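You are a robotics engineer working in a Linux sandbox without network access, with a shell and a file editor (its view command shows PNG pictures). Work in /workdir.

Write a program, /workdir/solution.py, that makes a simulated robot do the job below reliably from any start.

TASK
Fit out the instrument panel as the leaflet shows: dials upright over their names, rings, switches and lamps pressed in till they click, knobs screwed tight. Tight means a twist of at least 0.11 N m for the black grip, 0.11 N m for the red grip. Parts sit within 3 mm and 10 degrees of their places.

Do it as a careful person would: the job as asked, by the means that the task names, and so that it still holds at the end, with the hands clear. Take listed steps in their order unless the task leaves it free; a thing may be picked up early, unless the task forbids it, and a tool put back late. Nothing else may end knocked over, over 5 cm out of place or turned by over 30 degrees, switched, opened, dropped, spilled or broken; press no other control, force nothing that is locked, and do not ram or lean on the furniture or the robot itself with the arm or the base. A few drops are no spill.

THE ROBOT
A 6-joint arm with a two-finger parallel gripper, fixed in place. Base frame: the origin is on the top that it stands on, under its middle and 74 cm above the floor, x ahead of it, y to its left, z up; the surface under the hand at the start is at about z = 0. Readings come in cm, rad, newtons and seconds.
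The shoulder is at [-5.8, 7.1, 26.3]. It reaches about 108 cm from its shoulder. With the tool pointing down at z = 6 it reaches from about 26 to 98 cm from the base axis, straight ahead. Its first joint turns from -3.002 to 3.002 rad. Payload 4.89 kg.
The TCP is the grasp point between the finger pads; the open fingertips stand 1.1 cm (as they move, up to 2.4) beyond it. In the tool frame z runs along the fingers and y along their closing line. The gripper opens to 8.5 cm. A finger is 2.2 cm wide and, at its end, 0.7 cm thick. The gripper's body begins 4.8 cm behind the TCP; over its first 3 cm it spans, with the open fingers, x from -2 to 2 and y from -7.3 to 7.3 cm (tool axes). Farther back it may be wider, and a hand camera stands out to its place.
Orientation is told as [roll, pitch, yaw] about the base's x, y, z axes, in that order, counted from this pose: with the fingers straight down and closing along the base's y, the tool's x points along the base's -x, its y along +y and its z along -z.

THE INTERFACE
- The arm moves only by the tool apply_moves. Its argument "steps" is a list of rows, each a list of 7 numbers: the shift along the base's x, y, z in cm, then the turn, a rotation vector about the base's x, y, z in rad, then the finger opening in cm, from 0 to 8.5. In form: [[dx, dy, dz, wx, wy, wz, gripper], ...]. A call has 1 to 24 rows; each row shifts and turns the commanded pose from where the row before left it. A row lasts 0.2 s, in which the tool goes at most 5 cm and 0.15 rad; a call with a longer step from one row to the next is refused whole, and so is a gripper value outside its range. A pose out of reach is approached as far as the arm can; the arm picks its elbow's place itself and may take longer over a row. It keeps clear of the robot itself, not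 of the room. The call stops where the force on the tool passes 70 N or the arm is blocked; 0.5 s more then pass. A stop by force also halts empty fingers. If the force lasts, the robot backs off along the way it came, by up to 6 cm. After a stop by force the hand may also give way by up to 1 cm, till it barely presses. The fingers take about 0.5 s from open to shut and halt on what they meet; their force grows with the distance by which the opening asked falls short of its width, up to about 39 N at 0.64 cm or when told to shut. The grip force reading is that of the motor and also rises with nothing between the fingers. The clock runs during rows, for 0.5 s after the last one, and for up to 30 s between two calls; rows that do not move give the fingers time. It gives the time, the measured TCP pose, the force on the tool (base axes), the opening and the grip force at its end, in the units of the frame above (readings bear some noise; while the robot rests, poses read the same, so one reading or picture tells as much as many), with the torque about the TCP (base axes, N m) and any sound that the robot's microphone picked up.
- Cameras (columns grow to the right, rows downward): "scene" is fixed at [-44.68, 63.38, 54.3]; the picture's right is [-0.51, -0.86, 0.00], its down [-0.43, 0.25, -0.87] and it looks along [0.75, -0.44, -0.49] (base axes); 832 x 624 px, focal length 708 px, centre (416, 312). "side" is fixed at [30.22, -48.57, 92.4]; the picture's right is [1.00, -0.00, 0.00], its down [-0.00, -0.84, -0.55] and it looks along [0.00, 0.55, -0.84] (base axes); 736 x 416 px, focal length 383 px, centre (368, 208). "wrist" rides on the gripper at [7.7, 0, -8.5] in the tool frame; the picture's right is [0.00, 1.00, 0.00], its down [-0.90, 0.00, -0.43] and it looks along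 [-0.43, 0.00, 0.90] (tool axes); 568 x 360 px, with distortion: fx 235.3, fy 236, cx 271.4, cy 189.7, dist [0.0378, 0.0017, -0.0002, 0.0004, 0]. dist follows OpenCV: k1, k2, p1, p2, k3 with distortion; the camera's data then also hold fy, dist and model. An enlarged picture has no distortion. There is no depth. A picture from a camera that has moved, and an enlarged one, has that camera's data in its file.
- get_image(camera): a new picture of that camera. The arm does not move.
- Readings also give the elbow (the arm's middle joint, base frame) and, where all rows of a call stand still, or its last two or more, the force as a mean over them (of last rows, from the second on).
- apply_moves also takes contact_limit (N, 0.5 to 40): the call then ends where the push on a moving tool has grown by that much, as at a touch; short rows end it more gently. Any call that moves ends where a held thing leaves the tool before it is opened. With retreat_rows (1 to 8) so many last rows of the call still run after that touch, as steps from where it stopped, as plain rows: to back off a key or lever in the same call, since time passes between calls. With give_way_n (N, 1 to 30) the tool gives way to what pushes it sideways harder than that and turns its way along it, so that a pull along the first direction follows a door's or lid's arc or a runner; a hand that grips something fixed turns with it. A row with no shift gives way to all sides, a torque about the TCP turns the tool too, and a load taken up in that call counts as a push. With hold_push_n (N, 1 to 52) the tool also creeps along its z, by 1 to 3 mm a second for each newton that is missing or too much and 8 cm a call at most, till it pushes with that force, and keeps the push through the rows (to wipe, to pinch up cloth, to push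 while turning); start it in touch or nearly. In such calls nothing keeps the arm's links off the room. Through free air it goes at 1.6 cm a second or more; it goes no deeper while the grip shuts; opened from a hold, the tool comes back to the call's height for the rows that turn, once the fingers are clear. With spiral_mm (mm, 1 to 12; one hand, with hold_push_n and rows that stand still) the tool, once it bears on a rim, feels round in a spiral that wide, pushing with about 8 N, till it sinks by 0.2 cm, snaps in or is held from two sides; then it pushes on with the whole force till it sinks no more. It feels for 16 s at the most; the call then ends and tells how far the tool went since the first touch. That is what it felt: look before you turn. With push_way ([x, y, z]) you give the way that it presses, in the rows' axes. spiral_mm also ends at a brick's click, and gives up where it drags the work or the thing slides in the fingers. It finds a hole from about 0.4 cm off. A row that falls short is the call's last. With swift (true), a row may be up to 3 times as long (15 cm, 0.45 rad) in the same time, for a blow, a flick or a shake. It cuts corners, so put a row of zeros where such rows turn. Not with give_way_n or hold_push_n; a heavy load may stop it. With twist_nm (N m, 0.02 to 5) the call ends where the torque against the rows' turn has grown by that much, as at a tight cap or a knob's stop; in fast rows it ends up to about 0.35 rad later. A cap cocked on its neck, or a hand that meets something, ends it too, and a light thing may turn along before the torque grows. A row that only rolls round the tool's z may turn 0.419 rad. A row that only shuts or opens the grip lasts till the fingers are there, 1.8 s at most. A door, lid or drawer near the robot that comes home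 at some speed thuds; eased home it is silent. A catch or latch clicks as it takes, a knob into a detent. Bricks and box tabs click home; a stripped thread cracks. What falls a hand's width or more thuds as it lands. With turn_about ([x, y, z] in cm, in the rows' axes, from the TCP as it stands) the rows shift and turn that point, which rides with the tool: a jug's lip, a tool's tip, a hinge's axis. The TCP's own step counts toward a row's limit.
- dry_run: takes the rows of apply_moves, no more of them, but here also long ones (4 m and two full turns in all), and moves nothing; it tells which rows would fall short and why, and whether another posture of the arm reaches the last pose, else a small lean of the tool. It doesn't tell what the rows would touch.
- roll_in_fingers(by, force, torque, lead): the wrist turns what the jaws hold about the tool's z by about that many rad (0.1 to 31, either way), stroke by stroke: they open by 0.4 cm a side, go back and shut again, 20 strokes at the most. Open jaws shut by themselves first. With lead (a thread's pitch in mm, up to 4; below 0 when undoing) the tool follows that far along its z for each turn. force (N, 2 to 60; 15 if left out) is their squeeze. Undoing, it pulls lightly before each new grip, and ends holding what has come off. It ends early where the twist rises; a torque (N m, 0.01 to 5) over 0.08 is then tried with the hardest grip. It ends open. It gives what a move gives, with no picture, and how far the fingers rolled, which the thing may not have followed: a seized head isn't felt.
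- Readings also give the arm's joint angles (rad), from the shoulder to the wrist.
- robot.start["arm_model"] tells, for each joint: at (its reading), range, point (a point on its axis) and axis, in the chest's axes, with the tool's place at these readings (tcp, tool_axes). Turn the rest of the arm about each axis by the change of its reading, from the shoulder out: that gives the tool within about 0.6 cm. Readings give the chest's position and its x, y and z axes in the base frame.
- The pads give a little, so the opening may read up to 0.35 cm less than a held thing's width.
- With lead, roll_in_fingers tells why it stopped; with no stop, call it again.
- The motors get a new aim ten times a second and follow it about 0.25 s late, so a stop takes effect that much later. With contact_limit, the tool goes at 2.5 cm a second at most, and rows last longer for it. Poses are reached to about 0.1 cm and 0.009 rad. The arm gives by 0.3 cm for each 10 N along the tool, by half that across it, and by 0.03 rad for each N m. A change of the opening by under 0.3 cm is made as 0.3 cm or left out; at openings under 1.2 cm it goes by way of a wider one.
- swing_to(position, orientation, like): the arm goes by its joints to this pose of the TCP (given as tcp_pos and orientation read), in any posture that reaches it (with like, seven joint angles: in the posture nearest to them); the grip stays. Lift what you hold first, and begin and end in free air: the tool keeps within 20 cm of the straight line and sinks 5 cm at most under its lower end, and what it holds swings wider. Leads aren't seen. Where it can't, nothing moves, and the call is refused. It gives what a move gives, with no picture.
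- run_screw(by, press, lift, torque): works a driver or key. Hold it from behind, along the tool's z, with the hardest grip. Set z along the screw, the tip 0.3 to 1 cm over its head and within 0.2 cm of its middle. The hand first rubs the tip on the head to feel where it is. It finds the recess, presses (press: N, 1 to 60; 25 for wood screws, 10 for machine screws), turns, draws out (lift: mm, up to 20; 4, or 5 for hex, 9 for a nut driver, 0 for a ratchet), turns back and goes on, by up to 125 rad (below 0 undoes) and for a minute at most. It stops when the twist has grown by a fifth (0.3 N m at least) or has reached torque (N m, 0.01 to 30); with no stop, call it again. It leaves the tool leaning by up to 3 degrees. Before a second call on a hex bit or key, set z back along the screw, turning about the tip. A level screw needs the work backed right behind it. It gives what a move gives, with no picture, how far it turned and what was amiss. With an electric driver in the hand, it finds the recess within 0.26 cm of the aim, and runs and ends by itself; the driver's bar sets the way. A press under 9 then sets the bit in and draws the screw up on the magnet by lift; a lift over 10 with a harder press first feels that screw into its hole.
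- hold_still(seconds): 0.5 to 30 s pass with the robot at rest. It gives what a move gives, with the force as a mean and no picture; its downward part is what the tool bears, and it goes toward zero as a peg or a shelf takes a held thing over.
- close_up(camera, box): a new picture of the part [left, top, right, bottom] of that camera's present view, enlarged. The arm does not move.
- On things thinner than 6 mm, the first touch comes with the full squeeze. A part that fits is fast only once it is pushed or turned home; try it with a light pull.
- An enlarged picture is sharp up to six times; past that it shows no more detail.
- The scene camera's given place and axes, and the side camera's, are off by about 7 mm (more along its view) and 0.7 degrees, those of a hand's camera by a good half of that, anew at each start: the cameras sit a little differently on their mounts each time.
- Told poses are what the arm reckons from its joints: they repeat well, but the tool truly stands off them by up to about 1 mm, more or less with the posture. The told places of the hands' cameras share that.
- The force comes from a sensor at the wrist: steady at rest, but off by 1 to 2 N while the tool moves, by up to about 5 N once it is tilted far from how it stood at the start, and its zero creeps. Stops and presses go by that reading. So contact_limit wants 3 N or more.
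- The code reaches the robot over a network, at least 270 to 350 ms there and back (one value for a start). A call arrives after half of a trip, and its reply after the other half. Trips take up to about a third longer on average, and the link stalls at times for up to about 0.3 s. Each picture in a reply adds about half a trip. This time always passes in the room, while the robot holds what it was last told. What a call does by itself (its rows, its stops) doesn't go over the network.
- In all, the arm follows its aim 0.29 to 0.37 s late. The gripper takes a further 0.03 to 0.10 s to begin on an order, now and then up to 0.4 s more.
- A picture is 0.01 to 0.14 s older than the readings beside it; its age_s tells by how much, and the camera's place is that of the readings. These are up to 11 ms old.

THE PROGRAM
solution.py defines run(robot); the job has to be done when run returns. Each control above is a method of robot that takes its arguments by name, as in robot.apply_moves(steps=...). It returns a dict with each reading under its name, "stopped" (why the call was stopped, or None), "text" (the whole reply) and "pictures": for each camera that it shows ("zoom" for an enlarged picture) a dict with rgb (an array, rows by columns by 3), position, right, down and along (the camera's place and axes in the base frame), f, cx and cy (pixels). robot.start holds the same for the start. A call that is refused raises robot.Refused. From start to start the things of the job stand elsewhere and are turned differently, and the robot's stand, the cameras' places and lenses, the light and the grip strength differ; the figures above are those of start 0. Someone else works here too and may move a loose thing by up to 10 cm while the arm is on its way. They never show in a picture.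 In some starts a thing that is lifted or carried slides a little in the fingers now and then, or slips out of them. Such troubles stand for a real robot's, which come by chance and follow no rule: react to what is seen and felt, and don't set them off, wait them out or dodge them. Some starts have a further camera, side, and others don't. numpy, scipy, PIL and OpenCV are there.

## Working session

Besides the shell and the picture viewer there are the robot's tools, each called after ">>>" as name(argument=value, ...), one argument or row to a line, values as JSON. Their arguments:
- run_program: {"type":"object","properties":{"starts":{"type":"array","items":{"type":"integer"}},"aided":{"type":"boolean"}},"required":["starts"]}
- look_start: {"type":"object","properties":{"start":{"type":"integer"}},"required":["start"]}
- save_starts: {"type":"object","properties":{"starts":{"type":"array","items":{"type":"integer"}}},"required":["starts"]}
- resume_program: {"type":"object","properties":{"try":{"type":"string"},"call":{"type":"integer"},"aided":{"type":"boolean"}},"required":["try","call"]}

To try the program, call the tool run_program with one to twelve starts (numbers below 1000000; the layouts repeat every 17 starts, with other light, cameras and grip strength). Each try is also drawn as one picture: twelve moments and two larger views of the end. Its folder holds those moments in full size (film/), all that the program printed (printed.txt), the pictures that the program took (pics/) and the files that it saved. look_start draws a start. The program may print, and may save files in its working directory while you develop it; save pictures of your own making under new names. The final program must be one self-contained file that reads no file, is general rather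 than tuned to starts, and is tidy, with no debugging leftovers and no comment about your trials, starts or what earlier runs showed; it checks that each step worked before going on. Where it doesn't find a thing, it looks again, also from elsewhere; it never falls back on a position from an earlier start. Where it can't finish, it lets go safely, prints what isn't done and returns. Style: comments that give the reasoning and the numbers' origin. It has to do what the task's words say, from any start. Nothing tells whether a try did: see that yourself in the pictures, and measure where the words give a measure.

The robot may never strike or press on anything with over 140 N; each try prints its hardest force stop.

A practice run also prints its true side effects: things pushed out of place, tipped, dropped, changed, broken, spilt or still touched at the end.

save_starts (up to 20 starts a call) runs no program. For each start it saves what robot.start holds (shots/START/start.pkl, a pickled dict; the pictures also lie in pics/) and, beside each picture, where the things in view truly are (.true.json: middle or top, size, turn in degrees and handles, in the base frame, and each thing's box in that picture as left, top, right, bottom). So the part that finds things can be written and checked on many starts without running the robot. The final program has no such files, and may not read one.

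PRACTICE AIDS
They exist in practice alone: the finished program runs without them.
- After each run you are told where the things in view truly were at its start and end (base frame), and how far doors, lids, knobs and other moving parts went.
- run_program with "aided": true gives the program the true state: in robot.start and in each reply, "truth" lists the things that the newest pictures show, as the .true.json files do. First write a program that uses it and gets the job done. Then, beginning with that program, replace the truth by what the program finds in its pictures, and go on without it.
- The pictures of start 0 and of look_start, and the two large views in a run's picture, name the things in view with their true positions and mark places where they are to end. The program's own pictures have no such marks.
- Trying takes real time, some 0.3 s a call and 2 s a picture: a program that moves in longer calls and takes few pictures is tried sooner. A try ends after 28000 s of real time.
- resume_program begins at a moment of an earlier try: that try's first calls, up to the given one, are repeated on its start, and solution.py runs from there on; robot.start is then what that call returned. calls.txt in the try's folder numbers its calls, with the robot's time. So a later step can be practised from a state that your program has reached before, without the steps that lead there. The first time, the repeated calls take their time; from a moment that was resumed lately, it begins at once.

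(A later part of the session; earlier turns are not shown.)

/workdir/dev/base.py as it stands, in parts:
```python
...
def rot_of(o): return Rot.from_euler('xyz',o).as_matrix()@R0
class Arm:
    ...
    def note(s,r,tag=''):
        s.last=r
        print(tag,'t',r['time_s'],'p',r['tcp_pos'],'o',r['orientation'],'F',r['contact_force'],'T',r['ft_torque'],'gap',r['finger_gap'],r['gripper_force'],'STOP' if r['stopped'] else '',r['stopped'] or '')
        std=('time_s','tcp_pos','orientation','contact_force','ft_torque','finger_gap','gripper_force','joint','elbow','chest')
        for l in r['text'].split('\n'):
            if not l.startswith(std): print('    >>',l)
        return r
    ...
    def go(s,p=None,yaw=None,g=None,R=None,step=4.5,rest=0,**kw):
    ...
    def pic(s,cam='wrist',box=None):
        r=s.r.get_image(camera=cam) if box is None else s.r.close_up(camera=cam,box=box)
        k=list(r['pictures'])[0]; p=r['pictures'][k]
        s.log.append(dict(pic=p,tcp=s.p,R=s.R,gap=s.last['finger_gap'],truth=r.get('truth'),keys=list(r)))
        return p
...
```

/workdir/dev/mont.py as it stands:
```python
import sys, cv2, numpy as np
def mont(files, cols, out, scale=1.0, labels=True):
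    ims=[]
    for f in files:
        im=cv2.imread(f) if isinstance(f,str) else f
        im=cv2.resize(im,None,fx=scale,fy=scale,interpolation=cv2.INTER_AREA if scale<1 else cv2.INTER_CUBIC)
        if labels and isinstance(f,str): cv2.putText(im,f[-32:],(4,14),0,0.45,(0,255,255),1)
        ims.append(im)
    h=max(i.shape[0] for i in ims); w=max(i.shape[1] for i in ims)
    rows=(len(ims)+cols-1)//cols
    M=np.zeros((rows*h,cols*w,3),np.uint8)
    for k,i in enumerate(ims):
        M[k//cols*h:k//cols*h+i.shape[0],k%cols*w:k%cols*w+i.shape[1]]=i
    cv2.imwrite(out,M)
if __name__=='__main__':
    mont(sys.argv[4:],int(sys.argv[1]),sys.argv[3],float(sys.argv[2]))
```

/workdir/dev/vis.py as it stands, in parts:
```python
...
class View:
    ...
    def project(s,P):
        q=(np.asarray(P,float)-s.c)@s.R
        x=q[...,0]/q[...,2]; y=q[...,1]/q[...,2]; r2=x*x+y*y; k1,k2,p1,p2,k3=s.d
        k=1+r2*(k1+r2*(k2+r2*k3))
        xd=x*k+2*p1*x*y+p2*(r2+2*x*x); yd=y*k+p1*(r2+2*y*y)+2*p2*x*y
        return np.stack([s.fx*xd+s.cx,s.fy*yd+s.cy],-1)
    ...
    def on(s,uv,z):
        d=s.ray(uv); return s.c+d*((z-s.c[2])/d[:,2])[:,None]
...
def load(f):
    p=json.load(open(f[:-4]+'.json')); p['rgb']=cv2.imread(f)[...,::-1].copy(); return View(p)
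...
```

```bash
cd /workdir; D=$(ls -d runs/* | tail -1); echo $D; grep -v "mean force" $D/printed.txt | cut -c1-600 | sed 's/ T \[[^]]*\]//' | awk 'NR<=26 || NR>58'
```

```text
runs/005_start1
go [34. 10. 18.] t 2.6 p [34.01, 9.99, 18.04] o [0.007, 0.002, 0.003] F [-0.7, 0.1, -0.2] gap 8.53 0.0  
hold t 3.9 p [33.99, 9.98, 18.02] o [0.002, 0.0, 0.002] F [-0.5, -0.2, -0.1] gap 8.53 0.0  
hold t 5.3 p [33.99, 9.98, 18.02] o [0.002, 0.0, 0.002] F [-0.4, -0.1, -0.1] gap 8.53 0.1  
rows t 6.4 p [33.99, 9.98, 18.02] o [0.002, 0.0, 0.002] F [-0.5, 0.0, 0.0] gap 8.53 0.1  
rows t 7.5 p [33.99, 9.98, 18.02] o [0.002, 0.0, 0.002] F [-0.3, -0.1, -0.2] gap 8.53 0.1  
rows t 8.6 p [34.08, 9.98, 18.01] o [0.002, 0.0, 0.004] F [-0.2, -0.2, 0.2] gap 8.53 0.0  
rows t 9.7 p [34.08, 9.98, 18.01] o [0.002, 0.0, 0.004] F [-0.4, -0.3, 0.2] gap 8.53 0.1  
rows t 10.8 p [34.08, 9.98, 18.01] o [0.002, 0.0, 0.004] F [0.0, -0.3, -0.1] gap 8.53 0.0  
rows t 11.9 p [34.08, 9.98, 18.01] o [0.002, 0.0, 0.004] F [-0.1, -0.3, 0.2] gap 8.53 0.1  
hold t 13.3 p [34.08, 9.98, 18.01] o [0.002, 0.0, 0.004] F [-0.2, -0.2, 0.1] gap 8.53 0.0  
rows t 14.8 p [34.12, 21.94, 18.04] o [-0.003, 0.0, 0.003] F [-0.3, -0.5, 0.1] gap 8.53 0.1  
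rows t 16.4 p [34.11, 10.0, 18.04] o [0.007, 0.0, 0.004] F [0.0, 0.0, 0.1] gap 8.53 0.1  
hold t 17.7 p [34.1, 9.98, 18.03] o [0.002, 0.0, 0.002] F [-0.4, 0.0, -0.1] gap 8.53 0.1  
taken
go [35. 10. 18.] t 19.8 p [34.99, 10.01, 18.03] o [0.002, 0.0, -0.007] F [-1.0, -0.4, -0.1] gap 8.53 0.1  
hold t 21.1 p [34.99, 10.01, 18.03] o [0.002, 0.0, -0.007] F [-0.9, -0.4, -0.1] gap 8.53 0.0  
go [34. 10. 24.] t 23.3 p [34.03, 9.97, 23.94] o [-0.007, -0.002, 0.002] F [0.0, -0.6, -0.8] gap 8.53 0.0  
hold t 24.6 p [34.03, 9.97, 23.93] o [-0.007, -0.002, 0.002] F [0.2, -0.6, -0.4] gap 8.53 0.1  
go [36. 18. 12.] t 27.1 p [36.0, 17.97, 12.0] o [0.0, 0.0, 0.002] F [-0.8, -0.3, 0.4] gap 8.53 0.2  
hold t 28.5 p [36.0, 17.96, 12.0] o [0.0, 0.0, 0.002] F [-0.8, -0.4, 0.4] gap 8.53 0.0  
go [36.  2. 12.] t 31.2 p [35.97, 2.02, 12.06] o [0.0, 0.0, 0.002] F [0.0, 0.0, -0.3] gap 8.53 0.0  
hold t 32.5 p [35.98, 2.03, 12.07] o [0.0, 0.0, 0.002] F [0.1, 0.1, -0.3] gap 8.53 0.0  
go [35. 16. 17.] t 36.7 p [35.05, 15.98, 16.97] o [0.007, 0.005, 1.569] F [0.1, -0.9, -0.1] gap 8.53 0.0  
hold t 38.0 p [35.05, 15.98, 16.97] o [0.007, 0.005, 1.569] F [0.3, -0.6, -0.2] gap 8.53 0.1  
go [35. 16. 17.] t 42.3 p [35.04, 15.96, 16.95] o [-0.004, 0.0, 0.002] F [-0.5, -0.5, 0.1] gap 8.53 0.1  
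hold t 43.6 p [35.04, 15.96, 16.95] o [-0.004, 0.0, 0.002] F [-0.4, -0.5, 0.1] gap 8.53 0.1  
[100, 0, 3] [0, 0, 0] {'stopped': None, 'text': 'would fall short: row 1 (row 1: joint 3 at its end (1 is at the shoulder); short by 1.4 cm and 0.0 rad; no clear posture reaches the last pose from here; it does with the tool turned by [0.367, -0.367, 0.0] rad about the base axes)', 'would fall short': 'row 1 (row 1: joint 3 at its end (1 is at the shoulder); short by 1.4 cm and 0.0 rad; no clear posture reaches the last pose from here; it does with the tool turned by [0.367, -0.367, 0.0] rad about the base axes)', 'pictures': {}}
go [30. -5. 10.] t 118.4 p [30.03, -6.31, 12.84] o [0.002, 0.003, 0.003] F [-0.3, -1.0, 0.2] gap 8.53 0.0  
    >> out of reach, approached as far as the arm can: row 5 (row 5: the arm would meet the robot's body; short by 3.1 cm and 0.0 rad)
go [ 50. -35.  10.] t 121.2 p [50.06, -35.09, 10.01] o [-0.002, 0.003, -0.005] F [-0.3, 0.2, -0.4] gap 8.53 0.1  
go [ 50.  -35.    3.2] t 122.9 p [49.93, -34.93, 3.21] o [-0.002, -0.007, 0.004] F [-0.3, -0.4, -0.2] gap 8.53 0.0  
rows t 128.5 p [49.96, -34.97, 1.02] o [-0.002, -0.007, 0.004] F [0.2, -0.7, 0.4] gap 8.53 0.2 STOP stopped in row 24: the force on the tool changed by as much as was asked; the commanded pose now lies on the row's line, as far along as the tool got
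    >> stopped in row 24: the force on the tool changed by as much as was asked; the commanded pose now lies on the row's line, as far along as the tool got
hold t 129.9 p [49.96, -34.97, 1.02] o [-0.002, -0.007, 0.004] F [0.0, -0.6, 0.3] gap 8.53 0.1  
go [ 50. -35.   4.] t 131.0 p [50.05, -34.9, 3.96] o [-0.002, 0.002, 0.003] F [-0.8, -0.3, -0.9] gap 8.53 0.0  
go [ 50.  -35.    3.2] t 132.5 p [49.96, -35.07, 3.22] o [-0.002, 0.002, -0.005] F [-0.3, -0.2, 0.3] gap 6.51 0.2  
rows t 136.8 p [49.97, -35.09, 1.68] o [0.0, 0.002, -0.005] F [-0.5, -1.0, 0.3] gap 6.51 0.2 STOP stopped in row 17: the force on the tool changed by as much as was asked; the commanded pose now lies on the row's line, as far along as the tool got
    >> stopped in row 17: the force on the tool changed by as much as was asked; the commanded pose now lies on the row's line, as far along as the tool got
hold t 138.2 p [49.97, -35.09, 1.68] o [-0.002, 0.002, -0.005] F [-0.3, -0.9, 0.1] gap 6.51 0.1  
go [ 50. -35.   4.] t 139.3 p [49.97, -34.93, 4.03] o [0.007, 0.0, 0.003] F [-0.4, -0.3, -0.6] gap 6.51 0.0  
go [ 50.  -35.    3.2] t 140.9 p [50.07, -35.05, 3.18] o [-0.003, 0.002, -0.005] F [-0.3, -0.9, 0.2] gap 5.0 0.0  
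rows t 144.8 p [50.07, -35.1, 1.99] o [-0.002, 0.002, -0.005] F [0.0, -1.0, 0.2] gap 5.0 0.0 STOP stopped in row 15: the force on the tool changed by as much as was asked; the commanded pose now lies on the row's line, as far along as the tool got
    >> stopped in row 15: the force on the tool changed by as much as was asked; the commanded pose now lies on the row's line, as far along as the tool got
hold t 146.2 p [50.07, -35.09, 1.99] o [-0.002, 0.002, -0.005] F [0.1, -0.9, 0.1] gap 5.0 0.1  
go [ 50. -35.   4.] t 147.3 p [49.9, -34.94, 4.02] o [-0.004, -0.009, 0.003] F [-0.4, -1.2, -0.4] gap 5.0 0.0  
go [ 50.  -35.    3.2] t 148.8 p [50.05, -35.0, 3.21] o [0.007, 0.0, 0.003] F [-0.5, -0.8, 0.1] gap 3.0 0.1  
rows t 151.9 p [50.06, -35.03, 2.28] o [0.007, 0.0, 0.003] F [-0.2, -0.9, 0.4] gap 3.0 0.1 STOP stopped in row 11: the force on the tool changed by as much as was asked; the commanded pose now lies on the row's line, as far along as the tool got
    >> stopped in row 11: the force on the tool changed by as much as was asked; the commanded pose now lies on the row's line, as far along as the tool got
hold t 153.3 p [50.06, -35.03, 2.28] o [0.007, 0.0, 0.003] F [-0.1, -0.6, 0.5] gap 3.0 0.1  
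go [ 50. -35.   4.] t 154.4 p [50.02, -35.01, 3.96] o [-0.003, 0.0, -0.007] F [-0.3, -0.5, -0.8] gap 3.0 0.0  
go [ 50.  -35.    3.2] t 156.0 p [49.99, -35.01, 3.22] o [-0.002, 0.002, 0.004] F [-0.1, -0.6, 0.6] gap 1.81 0.0  
rows t 159.2 p [50.0, -35.0, 2.34] o [-0.002, 0.002, 0.004] F [-0.6, -0.8, 0.3] gap 1.81 0.1 STOP stopped in row 11: the force on the tool changed by as much as was asked; the commanded pose now lies on the row's line, as far along as the tool got
    >> stopped in row 11: the force on the tool changed by as much as was asked; the commanded pose now lies on the row's line, as far along as the tool got
hold t 160.4 p [50.0, -35.0, 2.34] o [-0.002, 0.002, 0.004] F [-0.4, -0.7, 0.2] gap 1.81 0.1  
go [ 50. -35.   4.] t 161.5 p [49.99, -35.0, 4.0] o [-0.002, 0.0, 0.004] F [-0.3, -0.7, -0.5] gap 1.81 0.1  
go [ 50.  -35.    3.2] t 163.1 p [50.0, -35.02, 3.21] o [0.0, 0.002, -0.005] F [-0.1, -0.5, 0.2] gap 0.65 0.0  
rows t 166.1 p [50.0, -35.02, 2.35] o [0.002, 0.0, -0.005] F [-0.1, -0.8, 0.2] gap 0.65 0.0 STOP stopped in row 11: the force on the tool changed by as much as was asked; the commanded pose now lies on the row's line, as far along as the tool got
    >> stopped in row 11: the force on the tool changed by as much as was asked; the commanded pose now lies on the row's line, as far along as the tool got
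hold t 167.4 p [50.0, -35.01, 2.35] o [0.0, 0.002, -0.005] F [-0.1, -0.7, 0.0] gap 0.65 0.0  
go [ 50. -35.   4.] t 168.5 p [49.99, -34.96, 3.94] o [0.002, 0.002, 0.004] F [-0.4, -0.7, -0.5] gap 0.65 0.2  
go [ 50.  -35.    3.2] t 170.0 p [50.0, -35.02, 3.25] o [0.002, 0.002, -0.005] F [-0.4, -0.3, 0.7] gap 0.0 33.8  
rows t 173.2 p [49.99, -35.0, 2.29] o [0.002, 0.002, -0.005] F [-0.5, -1.1, 0.4] gap 0.0 33.7 STOP stopped in row 12: the force on the tool changed by as much as was asked; the commanded pose now lies on the row's line, as far along as the tool got
    >> stopped in row 12: the force on the tool changed by as much as was asked; the commanded pose now lies on the row's line, as far along as the tool got
hold t 174.5 p [49.99, -35.0, 2.29] o [0.002, 0.002, -0.005] F [-0.5, -1.0, 0.3] gap 0.0 33.1  
go [ 50. -35.   4.] t 175.6 p [49.95, -34.98, 3.98] o [0.002, -0.007, 0.004] F [-0.4, -0.5, -0.8] gap 0.0 33.7  
```

```bash
cd /workdir; D=runs/005_start1; grep -n "^\[19.2" $D/printed.txt | sed "s/, 'would fall short'.*//"; grep -n ">> out" $D/printed.txt; ls $D/pics/*.png | tail -8 | tr '\n' ' '; python3 - <<'E'
import sys; sys.path.insert(0,'dev')
from mont import mont
import glob
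F=sorted(glob.glob('runs/005_start1/pics/*.png'))
mont(F[-6:-2],2,'dev/m1.png',1.3)
mont(F[-2:],2,'dev/m2.png',1.0)
E
```

```text
99:[19.2, -3.7, 2] [0, 0, 0] {'stopped': None, 'text': "would fall short: row 1 (row 1: the arm would meet the robot's body; short by 16.4 cm and 0.0 rad; no clear posture reaches the last pose from here)"
100:[19.2, -3.7, 2] [0, 0.5, 0] {'stopped': None, 'text': "would fall short: row 1 (row 1: the arm would meet the robot's body; short by 9.5 cm and 0.14 rad; no clear posture reaches the last pose from here; it does with the tool turned by [-0.157, 0.192, 0.087] rad about the base axes)"
101:[19.2, -3.7, 2] [0, 0.8, 0] {'stopped': None, 'text': 'every row is in reach', 'every row is in reach': '', 'pictures': {}}
93:    >> out of reach, approached as far as the arm can: row 3 (row 3: joint 6 at its end (1 is at the shoulder); short by 4.3 cm and 0.07 rad)
104:    >> out of reach, approached as far as the arm can: row 5 (row 5: the arm would meet the robot's body; short by 3.1 cm and 0.0 rad)
runs/005_start1/pics/061_zoom.png runs/005_start1/pics/064_zoom.png runs/005_start1/pics/070_zoom.png runs/005_start1/pics/074_zoom.png runs/005_start1/pics/081_wrist.png runs/005_start1/pics/084_wrist.png runs/005_start1/pics/129_zoom.png runs/005_start1/pics/130_side.png 
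```

View /workdir/dev/m1.png

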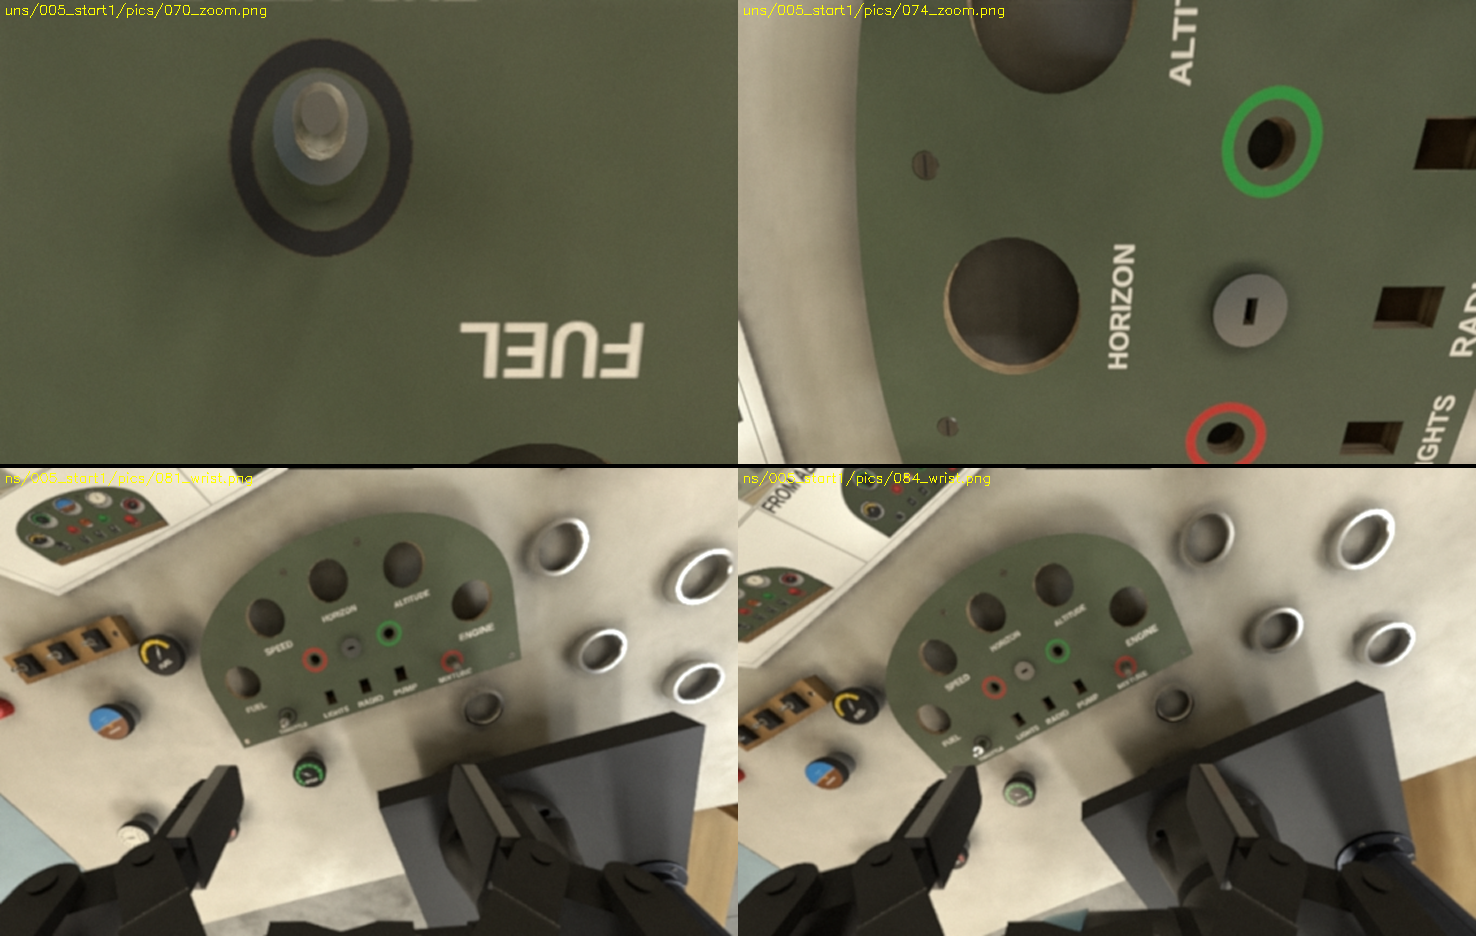

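```bash
cd /workdir; cat dev/base.py > solution.py; cat >> solution.py <<'E'
import re
def run(robot):
    a=Arm(robot)
    a.go([45,0,25],0,rest=2)
    p0=np.array([45,0,25.])
    for az in (-0.9,0,0.9,1.8):
      u=np.array([np.cos(az),np.sin(az),0])
      for z in (3,6,9,14,20,30):
        out=[]
        for ry in (0,np.pi/2,-np.pi/2,2.4):
            yaw=az+ry
            p1=np.array([6,0,25])+35*np.array([np.cos(az/2),np.sin(az/2),0])
            p2=np.array([6,0,z])+36*u
            rows=[[*(p1-p0),0,0,yaw/2,8.5],[*(p2-p1),0,0,yaw/2,8.5]]+[[*(-u),0,0,0,8.5]]*22
            t=robot.dry_run(steps=[[float(v) for v in r] for r in rows])['text']
            m=re.search(r'\(row (\d+): ([^;]*)',t)
            out.append('r%d %s'%(36-(int(m.group(1))-2)+1,m.group(2)[-12:]) if m else 'all')
            if z==6 and az==0 and ry==0: print(t[:900])
        print(az,z,out)
E
```

```text
(no output)
```

>>> run_program(
  starts=[6],
)

```text
start 6: the program ran to its end; ended at 38 s after 97 calls; force stops 0; side effects: none; picture: runs/006_start6/film.png
truly, at the start (base frame, cm): fuel gauge middle [43.3, 19.5, 1.7], turned -54.0 degrees; speed gauge middle [20.5, 19.5, 1.7], turned -141.0 degrees; horizon gauge middle [35.3, 26.7, 1.7], turned -88.0 degrees; altitude gauge middle [12.0, 36.1, 1.7], turned -64.0 degrees; engine gauge middle [24.7, 28.1, 1.7], turned -92.0 degrees; starter key middle [43.5, -32.0, 2.6], turned -90.0 degrees; bezel ring middle [16.8, -12.3, 0.8], turned -92.0 degrees; bezel ring middle [19.5, -22.3, 0.8], turned -56.0 degrees; bezel ring middle [12.6, -34.1, 0.8], turned -93.0 degrees; bezel ring middle [43.9, -17.3, 0.8], turned -99.0 degrees; bezel ring middle [35.1, -34.8, 0.8], turned -53.0 degrees; toggle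 middle [43.5, 36.5, 2.6], turned -90.0 degrees; toggle middle [43.5, 32.0, 2.6], turned -90.0 degrees; toggle middle [43.5, 27.5, 2.6], turned -90.0 degrees; red lens middle [43.5, -36.5, 2.4], turned -90.0 degrees; green lens middle [43.5, -27.5, 2.4], turned -90.0 degrees
truly, at the end (base frame, cm): fuel gauge middle [43.3, 19.5, 1.7], turned -54.0 degrees; speed gauge middle [20.5, 19.5, 1.7], turned -141.0 degrees; horizon gauge middle [35.3, 26.7, 1.7], turned -88.0 degrees; altitude gauge middle [12.0, 36.1, 1.7], turned -64.0 degrees; engine gauge middle [24.7, 28.1, 1.7], turned -92.0 degrees; starter key middle [43.5, -32.0, 2.6], turned -90.0 degrees; bezel ring middle [16.8, -12.3, 0.8], turned -92.0 degrees; bezel ring middle [19.5, -22.3, 0.8], turned -56.0 degrees; bezel ring middle [12.6, -34.1, 0.8], turned -93.0 degrees; bezel ring middle [43.9, -17.3, 0.8], turned -99.0 degrees; bezel ring middle [35.1, -34.8, 0.8], turned -53.0 degrees; toggle middle [43.5, 36.5, 2.6], turned -90.0 degrees; toggle middle [43.5, 32.0, 2.6], turned -90.0 degrees; toggle middle [43.5, 27.5, 2.6], turned -90.0 degrees; red lens middle [43.5, -36.5, 2.4], turned -90.0 degrees; green lens middle [43.5, -27.5, 2.4], turned -90.0 degrees
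, 24.96] o [0.0, 0.0, -0.001] F [-0.4, -0.4, 0.0] T [0.05, -0.06, 0.01] gap 8.52 0.0  
    >> mean force: [-0.23, 0.35, 0.02]
-0.9 3 ["r28 robot's body", "r28 robot's body", "r28 robot's body", "r28 robot's body"]
-0.9 6 ["r28 robot's body", "r28 robot's body", "r28 robot's body", "r28 robot's body"]
-0.9 9 ["r27 robot's body", "r27 robot's body", "r27 robot's body", "r27 robot's body"]
-0.9 14 ["r24 robot's body", "r24 robot's body", "r24 robot's body", "r24 robot's body"]
-0.9 20 ["r19 robot's body", "r19 robot's body", "r19 robot's body", 'r21 he shoulder)']
-0.9 30 ["r18 robot's body", "r18 robot's body", "r18 robot's body", 'r21 he shoulder)']
0 3 ["r28 robot's body", "r28 robot's body", "r28 robot's body", "r28 robot's body"]
would fall short: row 11, 12, 13, 14, 15, 16, 17, 18, 19, 20, 21, 22, 23, 24 (row 11: the arm would meet the robot's body; short by 0.6 cm and 0.0 rad; no clear posture reaches the last pose from here; it does with the tool turned by [-0.367, 0.367, 0.0] rad about the base axes)
0 6 ["r28 robot's body", "r28 robot's body", "r28 robot's body", "r28 robot's body"]
0 9 ["r27 robot's body", "r27 robot's body", "r27 robot's body", "r27 robot's body"]
0 14 ["r24 robot's body", "r24 robot's body", "r24 robot's body", "r24 robot's body"]
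0 20 ["r19 robot's body", "r19 robot's body", "r19 robot's body", 'r22 he shoulder)']
0 30 ["r19 robot's body", "r18 robot's body", "r18 robot's body", 'r22 he shoulder)']
0.9 3 ["r28 robot's body", "r28 robot's body", "r28 robot's body", "r28 robot's body"]
0.9 6 ["r28 robot's body", "r28 robot's body", "r28 robot's body", "r28 robot's body"]
0.9 9 ["r27 robot's body", "r27 robot's body", "r27 robot's body", "r27 robot's body"]
0.9 14 ["r24 robot's body", "r24 robot's body", "r24 robot's body", "r24 robot's body"]
0.9 20 ["r19 robot's body", "r19 robot's body", "r19 robot's body", 'r22 he shoulder)']
0.9 30 ["r18 robot's body", "r18 robot's body", "r18 robot's body", 'r22 he shoulder)']
1.8 3 ["r28 robot's body", "r28 robot's body", "r28 robot's body", "r28 robot's body"]
1.8 6 ["r28 robot's body", "r28 robot's body", "r28 robot's body", "r28 robot's body"]
1.8 9 ["r27 robot's body", "r27 robot's body", "r27 robot's body", "r27 robot's body"]
1.8 14 ["r37 robot's body", "r37 robot's body", "r37 robot's body", "r37 robot's body"]
1.8 20 ["r37 robot's body", "r37 robot's body", "r37 robot's body", "r37 robot's body"]
1.8 30 ["r37 robot's body", "r37 robot's body", "r37 robot's body", "r37 robot's body"]
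```

```bash
cd /workdir; D=$(ls -d runs/* | tail -1); cat $D/printed.txt | cut -c1-900
```

```text
go [45.  0. 25.] t 1.8 p [45.0, 0.02, 24.96] o [0.0, 0.0, -0.001] F [-0.4, -0.4, 0.0] T [0.05, -0.06, 0.01] gap 8.52 0.0  
    >> mean force: [-0.23, 0.35, 0.02]
-0.9 3 ["r28 robot's body", "r28 robot's body", "r28 robot's body", "r28 robot's body"]
-0.9 6 ["r28 robot's body", "r28 robot's body", "r28 robot's body", "r28 robot's body"]
-0.9 9 ["r27 robot's body", "r27 robot's body", "r27 robot's body", "r27 robot's body"]
-0.9 14 ["r24 robot's body", "r24 robot's body", "r24 robot's body", "r24 robot's body"]
-0.9 20 ["r19 robot's body", "r19 robot's body", "r19 robot's body", 'r21 he shoulder)']
-0.9 30 ["r18 robot's body", "r18 robot's body", "r18 robot's body", 'r21 he shoulder)']
0 3 ["r28 robot's body", "r28 robot's body", "r28 robot's body", "r28 robot's body"]
would fall short: row 11, 12, 13, 14, 15, 16, 17, 18, 19, 20, 21, 22, 23, 24 (row 11: the arm would meet the robot's body; short by 0.6 cm and 0.0 rad; no clear posture reaches the last pose from here; it does with the tool turned by [-0.367, 0.367, 0.0] rad about the base axes)
0 6 ["r28 robot's body", "r28 robot's body", "r28 robot's body", "r28 robot's body"]
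0 9 ["r27 robot's body", "r27 robot's body", "r27 robot's body", "r27 robot's body"]
0 14 ["r24 robot's body", "r24 robot's body", "r24 robot's body", "r24 robot's body"]
0 20 ["r19 robot's body", "r19 robot's body", "r19 robot's body", 'r22 he shoulder)']
0 30 ["r19 robot's body", "r18 robot's body", "r18 robot's body", 'r22 he shoulder)']
0.9 3 ["r28 robot's body", "r28 robot's body", "r28 robot's body", "r28 robot's body"]
0.9 6 ["r28 robot's body", "r28 robot's body", "r28 robot's body", "r28 robot's body"]
0.9 9 ["r27 robot's body", "r27 robot's body", "r27 robot's body", "r27 robot's body"]
0.9 14 ["r24 robot's body", "r24 robot's body", "r24 robot's body", "r24 robot's body"]
0.9 20 ["r19 robot's body", "r19 robot's body", "r19 robot's body", 'r22 he shoulder)']
0.9 30 ["r18 robot's body", "r18 robot's body", "r18 robot's body", 'r22 he shoulder)']
1.8 3 ["r28 robot's body", "r28 robot's body", "r28 robot's body", "r28 robot's body"]
1.8 6 ["r28 robot's body", "r28 robot's body", "r28 robot's body", "r28 robot's body"]
1.8 9 ["r27 robot's body", "r27 robot's body", "r27 robot's body", "r27 robot's body"]
1.8 14 ["r37 robot's body", "r37 robot's body", "r37 robot's body", "r37 robot's body"]
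1.8 20 ["r37 robot's body", "r37 robot's body", "r37 robot's body", "r37 robot's body"]
1.8 30 ["r37 robot's body", "r37 robot's body", "r37 robot's body", "r37 robot's body"]
```

```bash
cd /workdir; cat > dev/kin.py <<'E'
class Kin:
    def __init__(s,start):
        m=start['arm_model']; s.q0=np.array(m['at']); s.lim=np.array(m['range'])
        A=np.array(start['chest axes']).T; c=np.array(start['chest position'])
        s.pt=np.array(m['point'])@A.T+c; s.ax=np.array(m['axis'])@A.T
        s.tcp=A@np.array(m['tcp'])+c; s.Rt=A@np.array(m['tool_axes']).T
        s.j=[i for i in range(7) if np.linalg.norm(s.ax[i])>0.5]
    def fk(s,q):
        R=np.eye(3); t=np.zeros(3); P=[]; Ax=[]
        for i in s.j:
            P.append(R@s.pt[i]+t); Ax.append(R@s.ax[i])
            Ri=cv2.Rodrigues(s.ax[i]/np.linalg.norm(s.ax[i])*(q[i]-s.q0[i]))[0]
            t=R@(s.pt[i]-Ri@s.pt[i])+t; R=R@Ri
        return R@s.tcp+t,R@s.Rt,np.array(P),np.array(Ax)
    def ik(s,p,R,q):
        q=np.array(q,float)
        for _ in range(60):
            p1,R1,P,Ax=s.fk(q)
            e=np.r_[(p-p1)/30,Rot.from_matrix(R@R1.T).as_rotvec()]
            if np.linalg.norm(e)<1e-4: return q
            J=np.r_[np.cross(Ax,p1-P).T/30,Ax.T]
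            d=J.T@np.linalg.solve(J@J.T+1e-4*np.eye(6),e)
            q[s.j]+=d*min(1,0.4/np.abs(d).max())
        return None
E
cat dev/base.py dev/kin.py > solution.py; cat >> solution.py <<'E'
import re
def run(robot):
    a=Arm(robot); K=Kin(robot.start)
    a.go([36,0,22],0,rest=2)
    for x in (32,29,27,25,23):
        print(x,robot.dry_run(steps=[[x-36,0,-16,0,0,0,8.5]])['text'])
    q=np.array(a.last['joint angles']); print(q,K.fk(q)[0])
    for yaw in (0,np.pi/2,np.pi):
      s=q.copy(); s[4]-=np.pi; s[5]*=-1; s[6]+=np.pi-yaw; s[1]+=0.3; s[3]-=0.4
      qf=K.ik(np.array([36,0,22.]),rot_of([0,0,yaw]),s); print(yaw,qf)
    yaw=np.pi/2
    s=q.copy(); s[4]-=np.pi; s[5]*=-1; s[6]+=np.pi-yaw; s[1]+=0.3; s[3]-=0.4
    qf=K.ik(np.array([36,0,22.]),rot_of([0,0,yaw]),s)
    try:
        a.note(robot.swing_to(position=[36,0,22],orientation=[0,0,yaw],like=[float(v) for v in qf]),'swing')
    except robot.Refused as e:
        print('refused',e); return
    print(a.last['joint angles'])
    a.pic('scene'); a.pic('side'); a.pic()
    p0=np.array([36,0,22.]); y0=yaw
    for az in (0,0.9):
      u=np.array([np.cos(az),np.sin(az),0])
      for z in (3,7,12,20):
        out=[]
        for ry in (0,0.8,np.pi/2,2.4,np.pi,3.9,4.7):
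            yaw=az+ry
            p1=np.array([6,0,18])+33*np.array([np.cos(az/2),np.sin(az/2),0])
            p2=np.array([6,0,z])+34*u
            rows=[[*(p1-p0),0,0,(yaw-y0)/2,8.5],[*(p2-p1),0,0,(yaw-y0)/2,8.5]]+[[*(-u),0,0,0,8.5]]*22
            t=robot.dry_run(steps=[[float(v) for v in r] for r in rows])['text']
            m=re.search(r'\(row (\d+): ([^;]*)',t)
            out.append('r%d %s'%(34-(int(m.group(1))-2)+1,m.group(2)[:8]) if m else 'all')
        print(az,z,out)
    for i in range(40): robot.hold_still(seconds=0.5) if i<0 else None
E
```

```text
(no output)
```

>>> run_program(
  starts=[6],
)

```text
start 6: the program ran to its end; ended at 32 s after 66 calls; force stops 0; side effects: none; picture: runs/007_start6/film.png
truly, at the start (base frame, cm): fuel gauge middle [43.3, 19.5, 1.7], turned -54.0 degrees; speed gauge middle [20.5, 19.5, 1.7], turned -141.0 degrees; horizon gauge middle [35.3, 26.7, 1.7], turned -88.0 degrees; altitude gauge middle [12.0, 36.1, 1.7], turned -64.0 degrees; engine gauge middle [24.7, 28.1, 1.7], turned -92.0 degrees; starter key middle [43.5, -32.0, 2.6], turned -90.0 degrees; bezel ring middle [16.8, -12.3, 0.8], turned -92.0 degrees; bezel ring middle [19.5, -22.3, 0.8], turned -56.0 degrees; bezel ring middle [12.6, -34.1, 0.8], turned -93.0 degrees; bezel ring middle [43.9, -17.3, 0.8], turned -99.0 degrees; bezel ring middle [35.1, -34.8, 0.8], turned -53.0 degrees; toggle middle [43.5, 36.5, 2.6], turned -90.0 degrees; toggle middle [43.5, 32.0, 2.6], turned -90.0 degrees; toggle middle [43.5, 27.5, 2.6], turned -90.0 degrees; red lens middle [43.5, -36.5, 2.4], turned -90.0 degrees; green lens middle [43.5, -27.5, 2.4], turned -90.0 degrees
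truly, at the end (base frame, cm): fuel gauge middle [43.3, 19.5, 1.7], turned -54.0 degrees; speed gauge middle [20.5, 19.5, 1.7], turned -141.0 degrees; horizon gauge middle [35.3, 26.7, 1.7], turned -88.0 degrees; altitude gauge middle [12.0, 36.1, 1.7], turned -64.0 degrees; engine gauge middle [24.7, 28.1, 1.7], turned -92.0 degrees; starter key middle [43.5, -32.0, 2.6], turned -90.0 degrees; bezel ring middle [16.8, -12.3, 0.8], turned -92.0 degrees; bezel ring middle [19.5, -22.3, 0.8], turned -56.0 degrees; bezel ring middle [12.6, -34.1, 0.8], turned -93.0 degrees; bezel ring middle [43.9, -17.3, 0.8], turned -99.0 degrees; bezel ring middle [35.1, -34.8, 0.8], turned -53.0 degrees; toggle middle [43.5, 36.5, 2.6], turned -90.0 degrees; toggle middle [43.5, 32.0, 2.6], turned -90.0 degrees; toggle middle [43.5, 27.5, 2.6], turned -90.0 degrees; red lens middle [43.5, -36.5, 2.4], turned -90.0 degrees; green lens middle [43.5, -27.5, 2.4], turned -90.0 degrees
0.3, -0.1] T [0.05, -0.02, 0.02] gap 8.52 0.1  
    >> mean force: [-0.58, 0.13, -0.24]
32 would fall short: row 1 (row 1: the arm would meet the robot's body; short by 3.2 cm and 0.0 rad; no clear posture reaches the last pose from here; it does with the tool turned by [-0.192, 0.192, 0.0] rad about the base axes)
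29 would fall short: row 1 (row 1: the arm would meet the robot's body; short by 6.4 cm and 0.0 rad; another posture of the arm reaches the last pose)
27 would fall short: row 1 (row 1: the arm would meet the robot's body; short by 7.9 cm and 0.0 rad; another posture of the arm reaches the last pose)
25 would fall short: row 1 (row 1: the arm would meet the robot's body; short by 9.1 cm and 0.0 rad; another posture of the arm reaches the last pose)
23 would fall short: row 1 (row 1: the arm would meet the robot's body; short by 10.4 cm and 0.0 rad; no clear posture reaches the last pose from here; it does with the tool turned by [-0.192, 0.192, 0.0] rad about the base axes)
[-0.463 -0.426  0.     2.499  2.077  1.573 -0.463] [36.02040683 -0.05550553 21.99224983]
0 [-0.46376901  0.10978741  0.          2.06806998 -0.96381459 -1.57083483
  2.67792612]
1.5707963267948966 [-0.4633562   0.10985566  0.          2.06799176 -0.96382428 -1.57083474
  1.1075426 ]
3.141592653589793 [-0.46344657  0.10958538  0.          2.06830117 -0.96378523 -1.57083447
 -0.4633441 ]
swing t 9.5 p [35.93, -0.03, 21.99] o [0.003, 0.0, 1.573] F [0.2, 0.3, -0.2] T [-0.02, 0.05, 0.0] gap 8.52 0.0  
[-0.464, 0.11, 0.0, 2.068, -0.967, -1.573, 1.107]
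0 3 ['r20 the arm ', 'r19 the arm ', 'r19 the arm ', 'r19 the arm ', 'r19 the arm ', 'r19 the arm ', 'r19 the arm ']
0 7 ['r19 the arm ', 'r19 the arm ', 'r19 the arm ', 'r19 the arm ', 'r19 the arm ', 'r19 the arm ', 'r19 the arm ']
0 12 ['r19 the arm ', 'r20 the arm ', 'r19 the arm ', 'r19 the arm ', 'r19 the arm ', 'r20 the arm ', 'r19 the arm ']
0 20 ['r19 the arm ', 'r21 the arm ', 'r19 the arm ', 'r19 the arm ', 'r19 the arm ', 'r21 the arm ', 'r19 the arm ']
0.9 3 ['r20 the arm ', 'r20 the arm ', 'r23 the arm ', 'r19 the arm ', 'r19 the arm ', 'r20 the arm ', 'r23 the arm ']
0.9 7 ['r19 the arm ', 'r19 the arm ', 'r22 the arm ', 'r19 the arm ', 'r19 the arm ', 'r19 the arm ', 'r23 the arm ']
0.9 12 ['r19 the arm ', 'r19 the arm ', 'r19 the arm ', 'r19 the arm ', 'r19 the arm ', 'r19 the arm ', 'r19 the arm ']
0.9 20 ['r19 the arm ', 'r21 the arm ', 'r19 the arm ', 'r19 the arm ', 'r19 the arm ', 'r21 the arm ', 'r19 the arm ']
```

```bash
cd /workdir; D=$(ls -d runs/* | tail -1); echo $D; head -14 $D/printed.txt | cut -c1-400; grep swing $D/calls.txt; ls $D/pics/*.png; python3 dev/mont.py 3 0.8 dev/m1.png $(ls $D/pics/*.png | grep -v 000_)
```

```text
runs/007_start6
go [36.  0. 22.] t 2.0 p [36.02, -0.03, 21.98] o [-0.003, -0.003, 0.0] F [-0.2, -0.3, -0.1] T [0.05, -0.02, 0.02] gap 8.52 0.1  
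    >> mean force: [-0.58, 0.13, -0.24]
32 would fall short: row 1 (row 1: the arm would meet the robot's body; short by 3.2 cm and 0.0 rad; no clear posture reaches the last pose from here; it does with the tool turned by [-0.192, 0.192, 0.0] rad about the base axes)
29 would fall short: row 1 (row 1: the arm would meet the robot's body; short by 6.4 cm and 0.0 rad; another posture of the arm reaches the last pose)
27 would fall short: row 1 (row 1: the arm would meet the robot's body; short by 7.9 cm and 0.0 rad; another posture of the arm reaches the last pose)
25 would fall short: row 1 (row 1: the arm would meet the robot's body; short by 9.1 cm and 0.0 rad; another posture of the arm reaches the last pose)
23 would fall short: row 1 (row 1: the arm would meet the robot's body; short by 10.4 cm and 0.0 rad; no clear posture reaches the last pose from here; it does with the tool turned by [-0.192, 0.192, 0.0] rad about the base axes)
[-0.463 -0.426  0.     2.499  2.077  1.573 -0.463] [36.02040683 -0.05550553 21.99224983]
0 [-0.46376901  0.10978741  0.          2.06806998 -0.96381459 -1.57083483
  2.67792612]
1.5707963267948966 [-0.4633562   0.10985566  0.          2.06799176 -0.96382428 -1.57083474
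  1.1075426 ]
3.141592653589793 [-0.46344657  0.10958538  0.          2.06830117 -0.96378523 -1.57083447
 -0.4633441 ]
7 9.5 s swing_to
runs/007_start6/pics/000_scene.png
runs/007_start6/pics/000_side.png
runs/007_start6/pics/000_wrist.png
runs/007_start6/pics/009_scene.png
runs/007_start6/pics/010_side.png
runs/007_start6/pics/011_wrist.png
```

View /workdir/dev/m1.png

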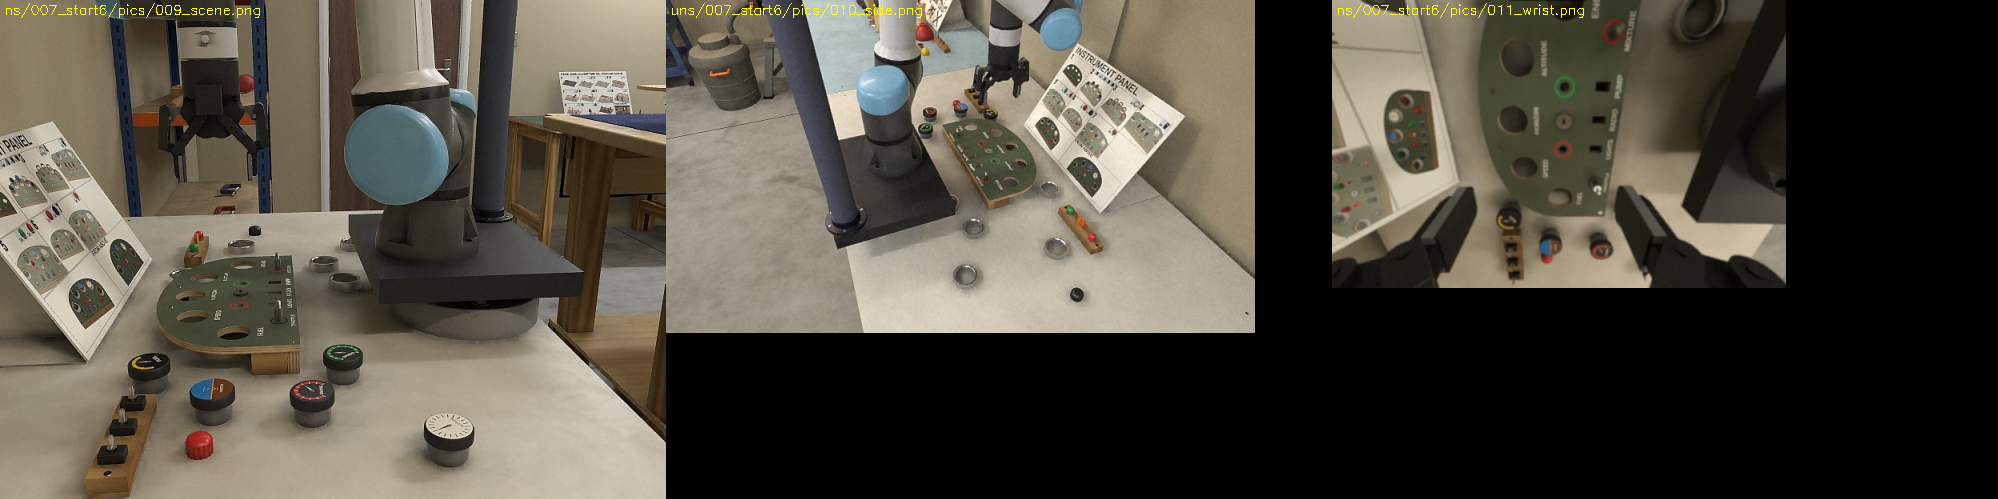

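```bash
cd /workdir; cat > dev/t2.py <<'E'
import sys; sys.path.insert(0,'dev')
from vis import *
from mont import mont
from scipy.optimize import least_squares
from scipy.ndimage import gaussian_filter1d
L=pickle.load(open('runs/005_start1/log.pkl','rb'))
pics=[l['pic'] for l in L[:11]]
def mk(p,d):
    v=View(p); v.cx-=.5; v.cy-=.5
    v.c=v.c+v.R@d[:3]; v.R=v.R@Rot.from_rotvec(d[3:]).as_matrix(); return v
C=dict(fuel=(-13.45,0.25,2.05),speed=(-7.6,5.9,2.05),hor=(0,7.1,2.05),alt=(7.6,5.9,2.05),eng=(13.45,.25,2.05),
 red=(-4.4,0,1.35),redi=(-4.4,0,1.05),grn=(4.4,0,1.35),grni=(4.4,0,1.05),blk=(-10.3,-5.4,1.2),mix=(10.3,-5.4,1.2),rh=(-4.4,0,.65),gh=(4.4,0,.65))
S=dict(s1=(-4.4,-4.9,.62,.9),s2=(0,-4.9,.62,.9),s3=(4.4,-4.9,.62,.9))
names=list(C); x=np.r_[33.6,9.8,-np.pi/2,4.0,np.zeros(6),np.ravel(list(C.values())),np.ravel(list(S.values()))]
def un(x):
    return x[:4],x[4:10],x[10:10+3*len(C)].reshape(-1,3),x[10+3*len(C):].reshape(-1,4)
def Rz(a): return np.array([[np.cos(a),-np.sin(a)],[np.sin(a),np.cos(a)]])
def measure(x,half):
    pan,d,cs,ss=un(x); out=[]
    for k,p in enumerate(pics):
        v=mk(p,d); im=v.rgb.astype(np.float32); H,W=im.shape[:2]
        pts=[];nr=[];ids=[]
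        a=np.arange(36)*2*np.pi/36; n=np.c_[np.cos(a),np.sin(a)]
        for i,c in enumerate(cs):
            pts+=list(c[:2]+c[2]*n); nr+=list(n*(-1 if names[i] in('redi','grni') else 1)); ids+=[(0,i,0)]*36
        for i,s in enumerate(ss):
            for j,nn in enumerate(([1,0],[-1,0],[0,1],[0,-1])):
                nn=np.array(nn); tt=np.array([-nn[1],nn[0]])
                for u in np.linspace(-.7,.7,7):
                    pts.append(s[:2]+nn*s[2:]+u*tt*s[2:]); nr.append(nn); ids.append((1,i,j))
        pts=np.array(pts);nr=np.array(nr);ids=np.array(ids)
        t=np.linspace(-half,half,41)
        Q=(pts[:,None]+t[None,:,None]*nr[:,None])@Rz(pan[2]).T+pan[:2]
        uv=v.project(np.concatenate([Q,np.full(Q.shape[:2]+(1,),pan[3])],-1)).astype(np.float32)
        ok=(uv[...,0].min(1)>2)&(uv[...,0].max(1)<W-3)&(uv[...,1].min(1)>2)&(uv[...,1].max(1)<H-3)
        pr=cv2.remap(cv2.GaussianBlur(im,(0,0),.7),uv[...,0],uv[...,1],cv2.INTER_CUBIC)
        g=np.linalg.norm(gaussian_filter1d(pr,1.5,axis=1,order=1,mode='nearest'),axis=2)
        j=g.argmax(1); ok&=(j>2)&(j<38)&(g.max(1)*40>40)
        j=np.clip(j,1,39); r=np.arange(len(j)); a_,b_,c_=g[r,j-1],g[r,j],g[r,j+1]; f=.5*(a_-c_)/(a_-2*b_+c_-1e-9)
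        e=uv[r,j]+f[:,None]*(uv[r,j+1]-uv[r,j-1])/2
        out.append((e[ok],ids[ok]))
    return out
def res(x,M,split=False):
    pan,d,cs,ss=un(x); R=[]
    for p,(e,ids) in zip(pics,M):
        q=(mk(p,d).on(e,pan[3])[:,:2]-pan[:2])@Rz(pan[2]); r=np.zeros(len(q))
        m=ids[:,0]==0; c=cs[ids[m,1]]; r[m]=np.linalg.norm(q[m]-c[:,:2],axis=1)-c[:,2]
        m=~m; s=ss[ids[m,1]]; nn=np.array([[1,0],[-1,0],[0,1],[0,-1]])[ids[m,2]]; r[m]=((q[m]-s[:,:2])*nn).sum(1)-(abs(nn)*s[:,2:]).sum(1)
        R.append(r)
    if split: return R
    i=names.index
    return np.r_[np.concatenate(R),10*(cs[i('red'),:2]+cs[i('grn'),:2]),10*(cs[i('fuel'),1]-cs[i('eng'),1])]
for half in (.4,.3,.2,.15,.12):
    M=measure(x,half)
    if half>.25:
        y=least_squares(lambda y:res(np.r_[y,x[10:]],M),x[:10],loss='cauchy',f_scale=.08).x; x[:10]=y
    else: x=least_squares(res,x,args=(M,),loss='cauchy',f_scale=.03,x_scale='jac').x
    print(half,x[:10].round(4),[round(float(np.median(abs(r))),3) for r in res(x,M,True)])
pan,d,cs,ss=un(x)
for n,c in zip(names,cs): print(n,c.round(3))
print(ss.round(3))
pickle.dump(x[:10],open('dev/cal1.pkl','wb'))
E
python3 dev/t2.py
```

```text
0.4 [ 3.35325e+01  9.96810e+00 -1.57220e+00  4.26970e+00  2.42600e-01
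 -1.10000e-02 -2.20500e-01 -3.70000e-03 -3.00000e-03  1.80000e-03] [0.044, 0.052, 0.148, 0.147, 0.129, 0.045, 0.116, 0.12, 0.046, 0.045, 0.064]
0.3 [ 3.35366e+01  1.00514e+01 -1.57120e+00  4.27540e+00  2.34300e-01
 -5.39000e-02 -2.43200e-01 -5.30000e-03  2.00000e-04  1.90000e-03] [0.036, 0.043, 0.132, 0.132, 0.107, 0.069, 0.045, 0.045, 0.039, 0.033, 0.041]
0.2 [ 3.35299e+01  1.00652e+01 -1.57010e+00  3.96650e+00  2.14100e-01
 -1.35700e-01 -4.71000e-01 -6.30000e-03  1.70000e-03  1.20000e-03] [0.02, 0.022, 0.017, 0.02, 0.018, 0.015, 0.022, 0.02, 0.02, 0.028, 0.015]
0.15 [ 3.35291e+01  1.00663e+01 -1.57000e+00  3.94680e+00  2.12600e-01
 -1.47600e-01 -4.83000e-01 -6.70000e-03  1.70000e-03  1.20000e-03] [0.02, 0.023, 0.013, 0.016, 0.018, 0.017, 0.02, 0.021, 0.021, 0.031, 0.016]
0.12 [ 3.35284e+01  1.00649e+01 -1.56990e+00  3.94530e+00  2.12900e-01
 -1.47100e-01 -4.80400e-01 -6.60000e-03  1.70000e-03  1.10000e-03] [0.02, 0.023, 0.013, 0.016, 0.019, 0.018, 0.02, 0.021, 0.02, 0.03, 0.016]
fuel [-13.747   0.21    2.118]
speed [-7.826  6.018  2.121]
hor [-1.000e-03  7.218e+00  2.111e+00]
alt [7.821 6.017 2.113]
eng [13.729  0.21   2.112]
red [-4.512 -0.     1.374]
redi [-4.51  -0.     1.028]
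grn [4.512 0.    1.358]
grni [4.513e+00 1.000e-03 1.042e+00]
blk [-10.524  -5.514   1.195]
mix [10.528 -5.516  1.222]
rh [-4.504 -0.016  0.619]
gh [ 4.503 -0.021  0.613]
[[-4.503 -5.041  0.633  0.914]
 [ 0.    -5.039  0.611  0.906]
 [ 4.421 -5.037  0.546  0.909]]
```

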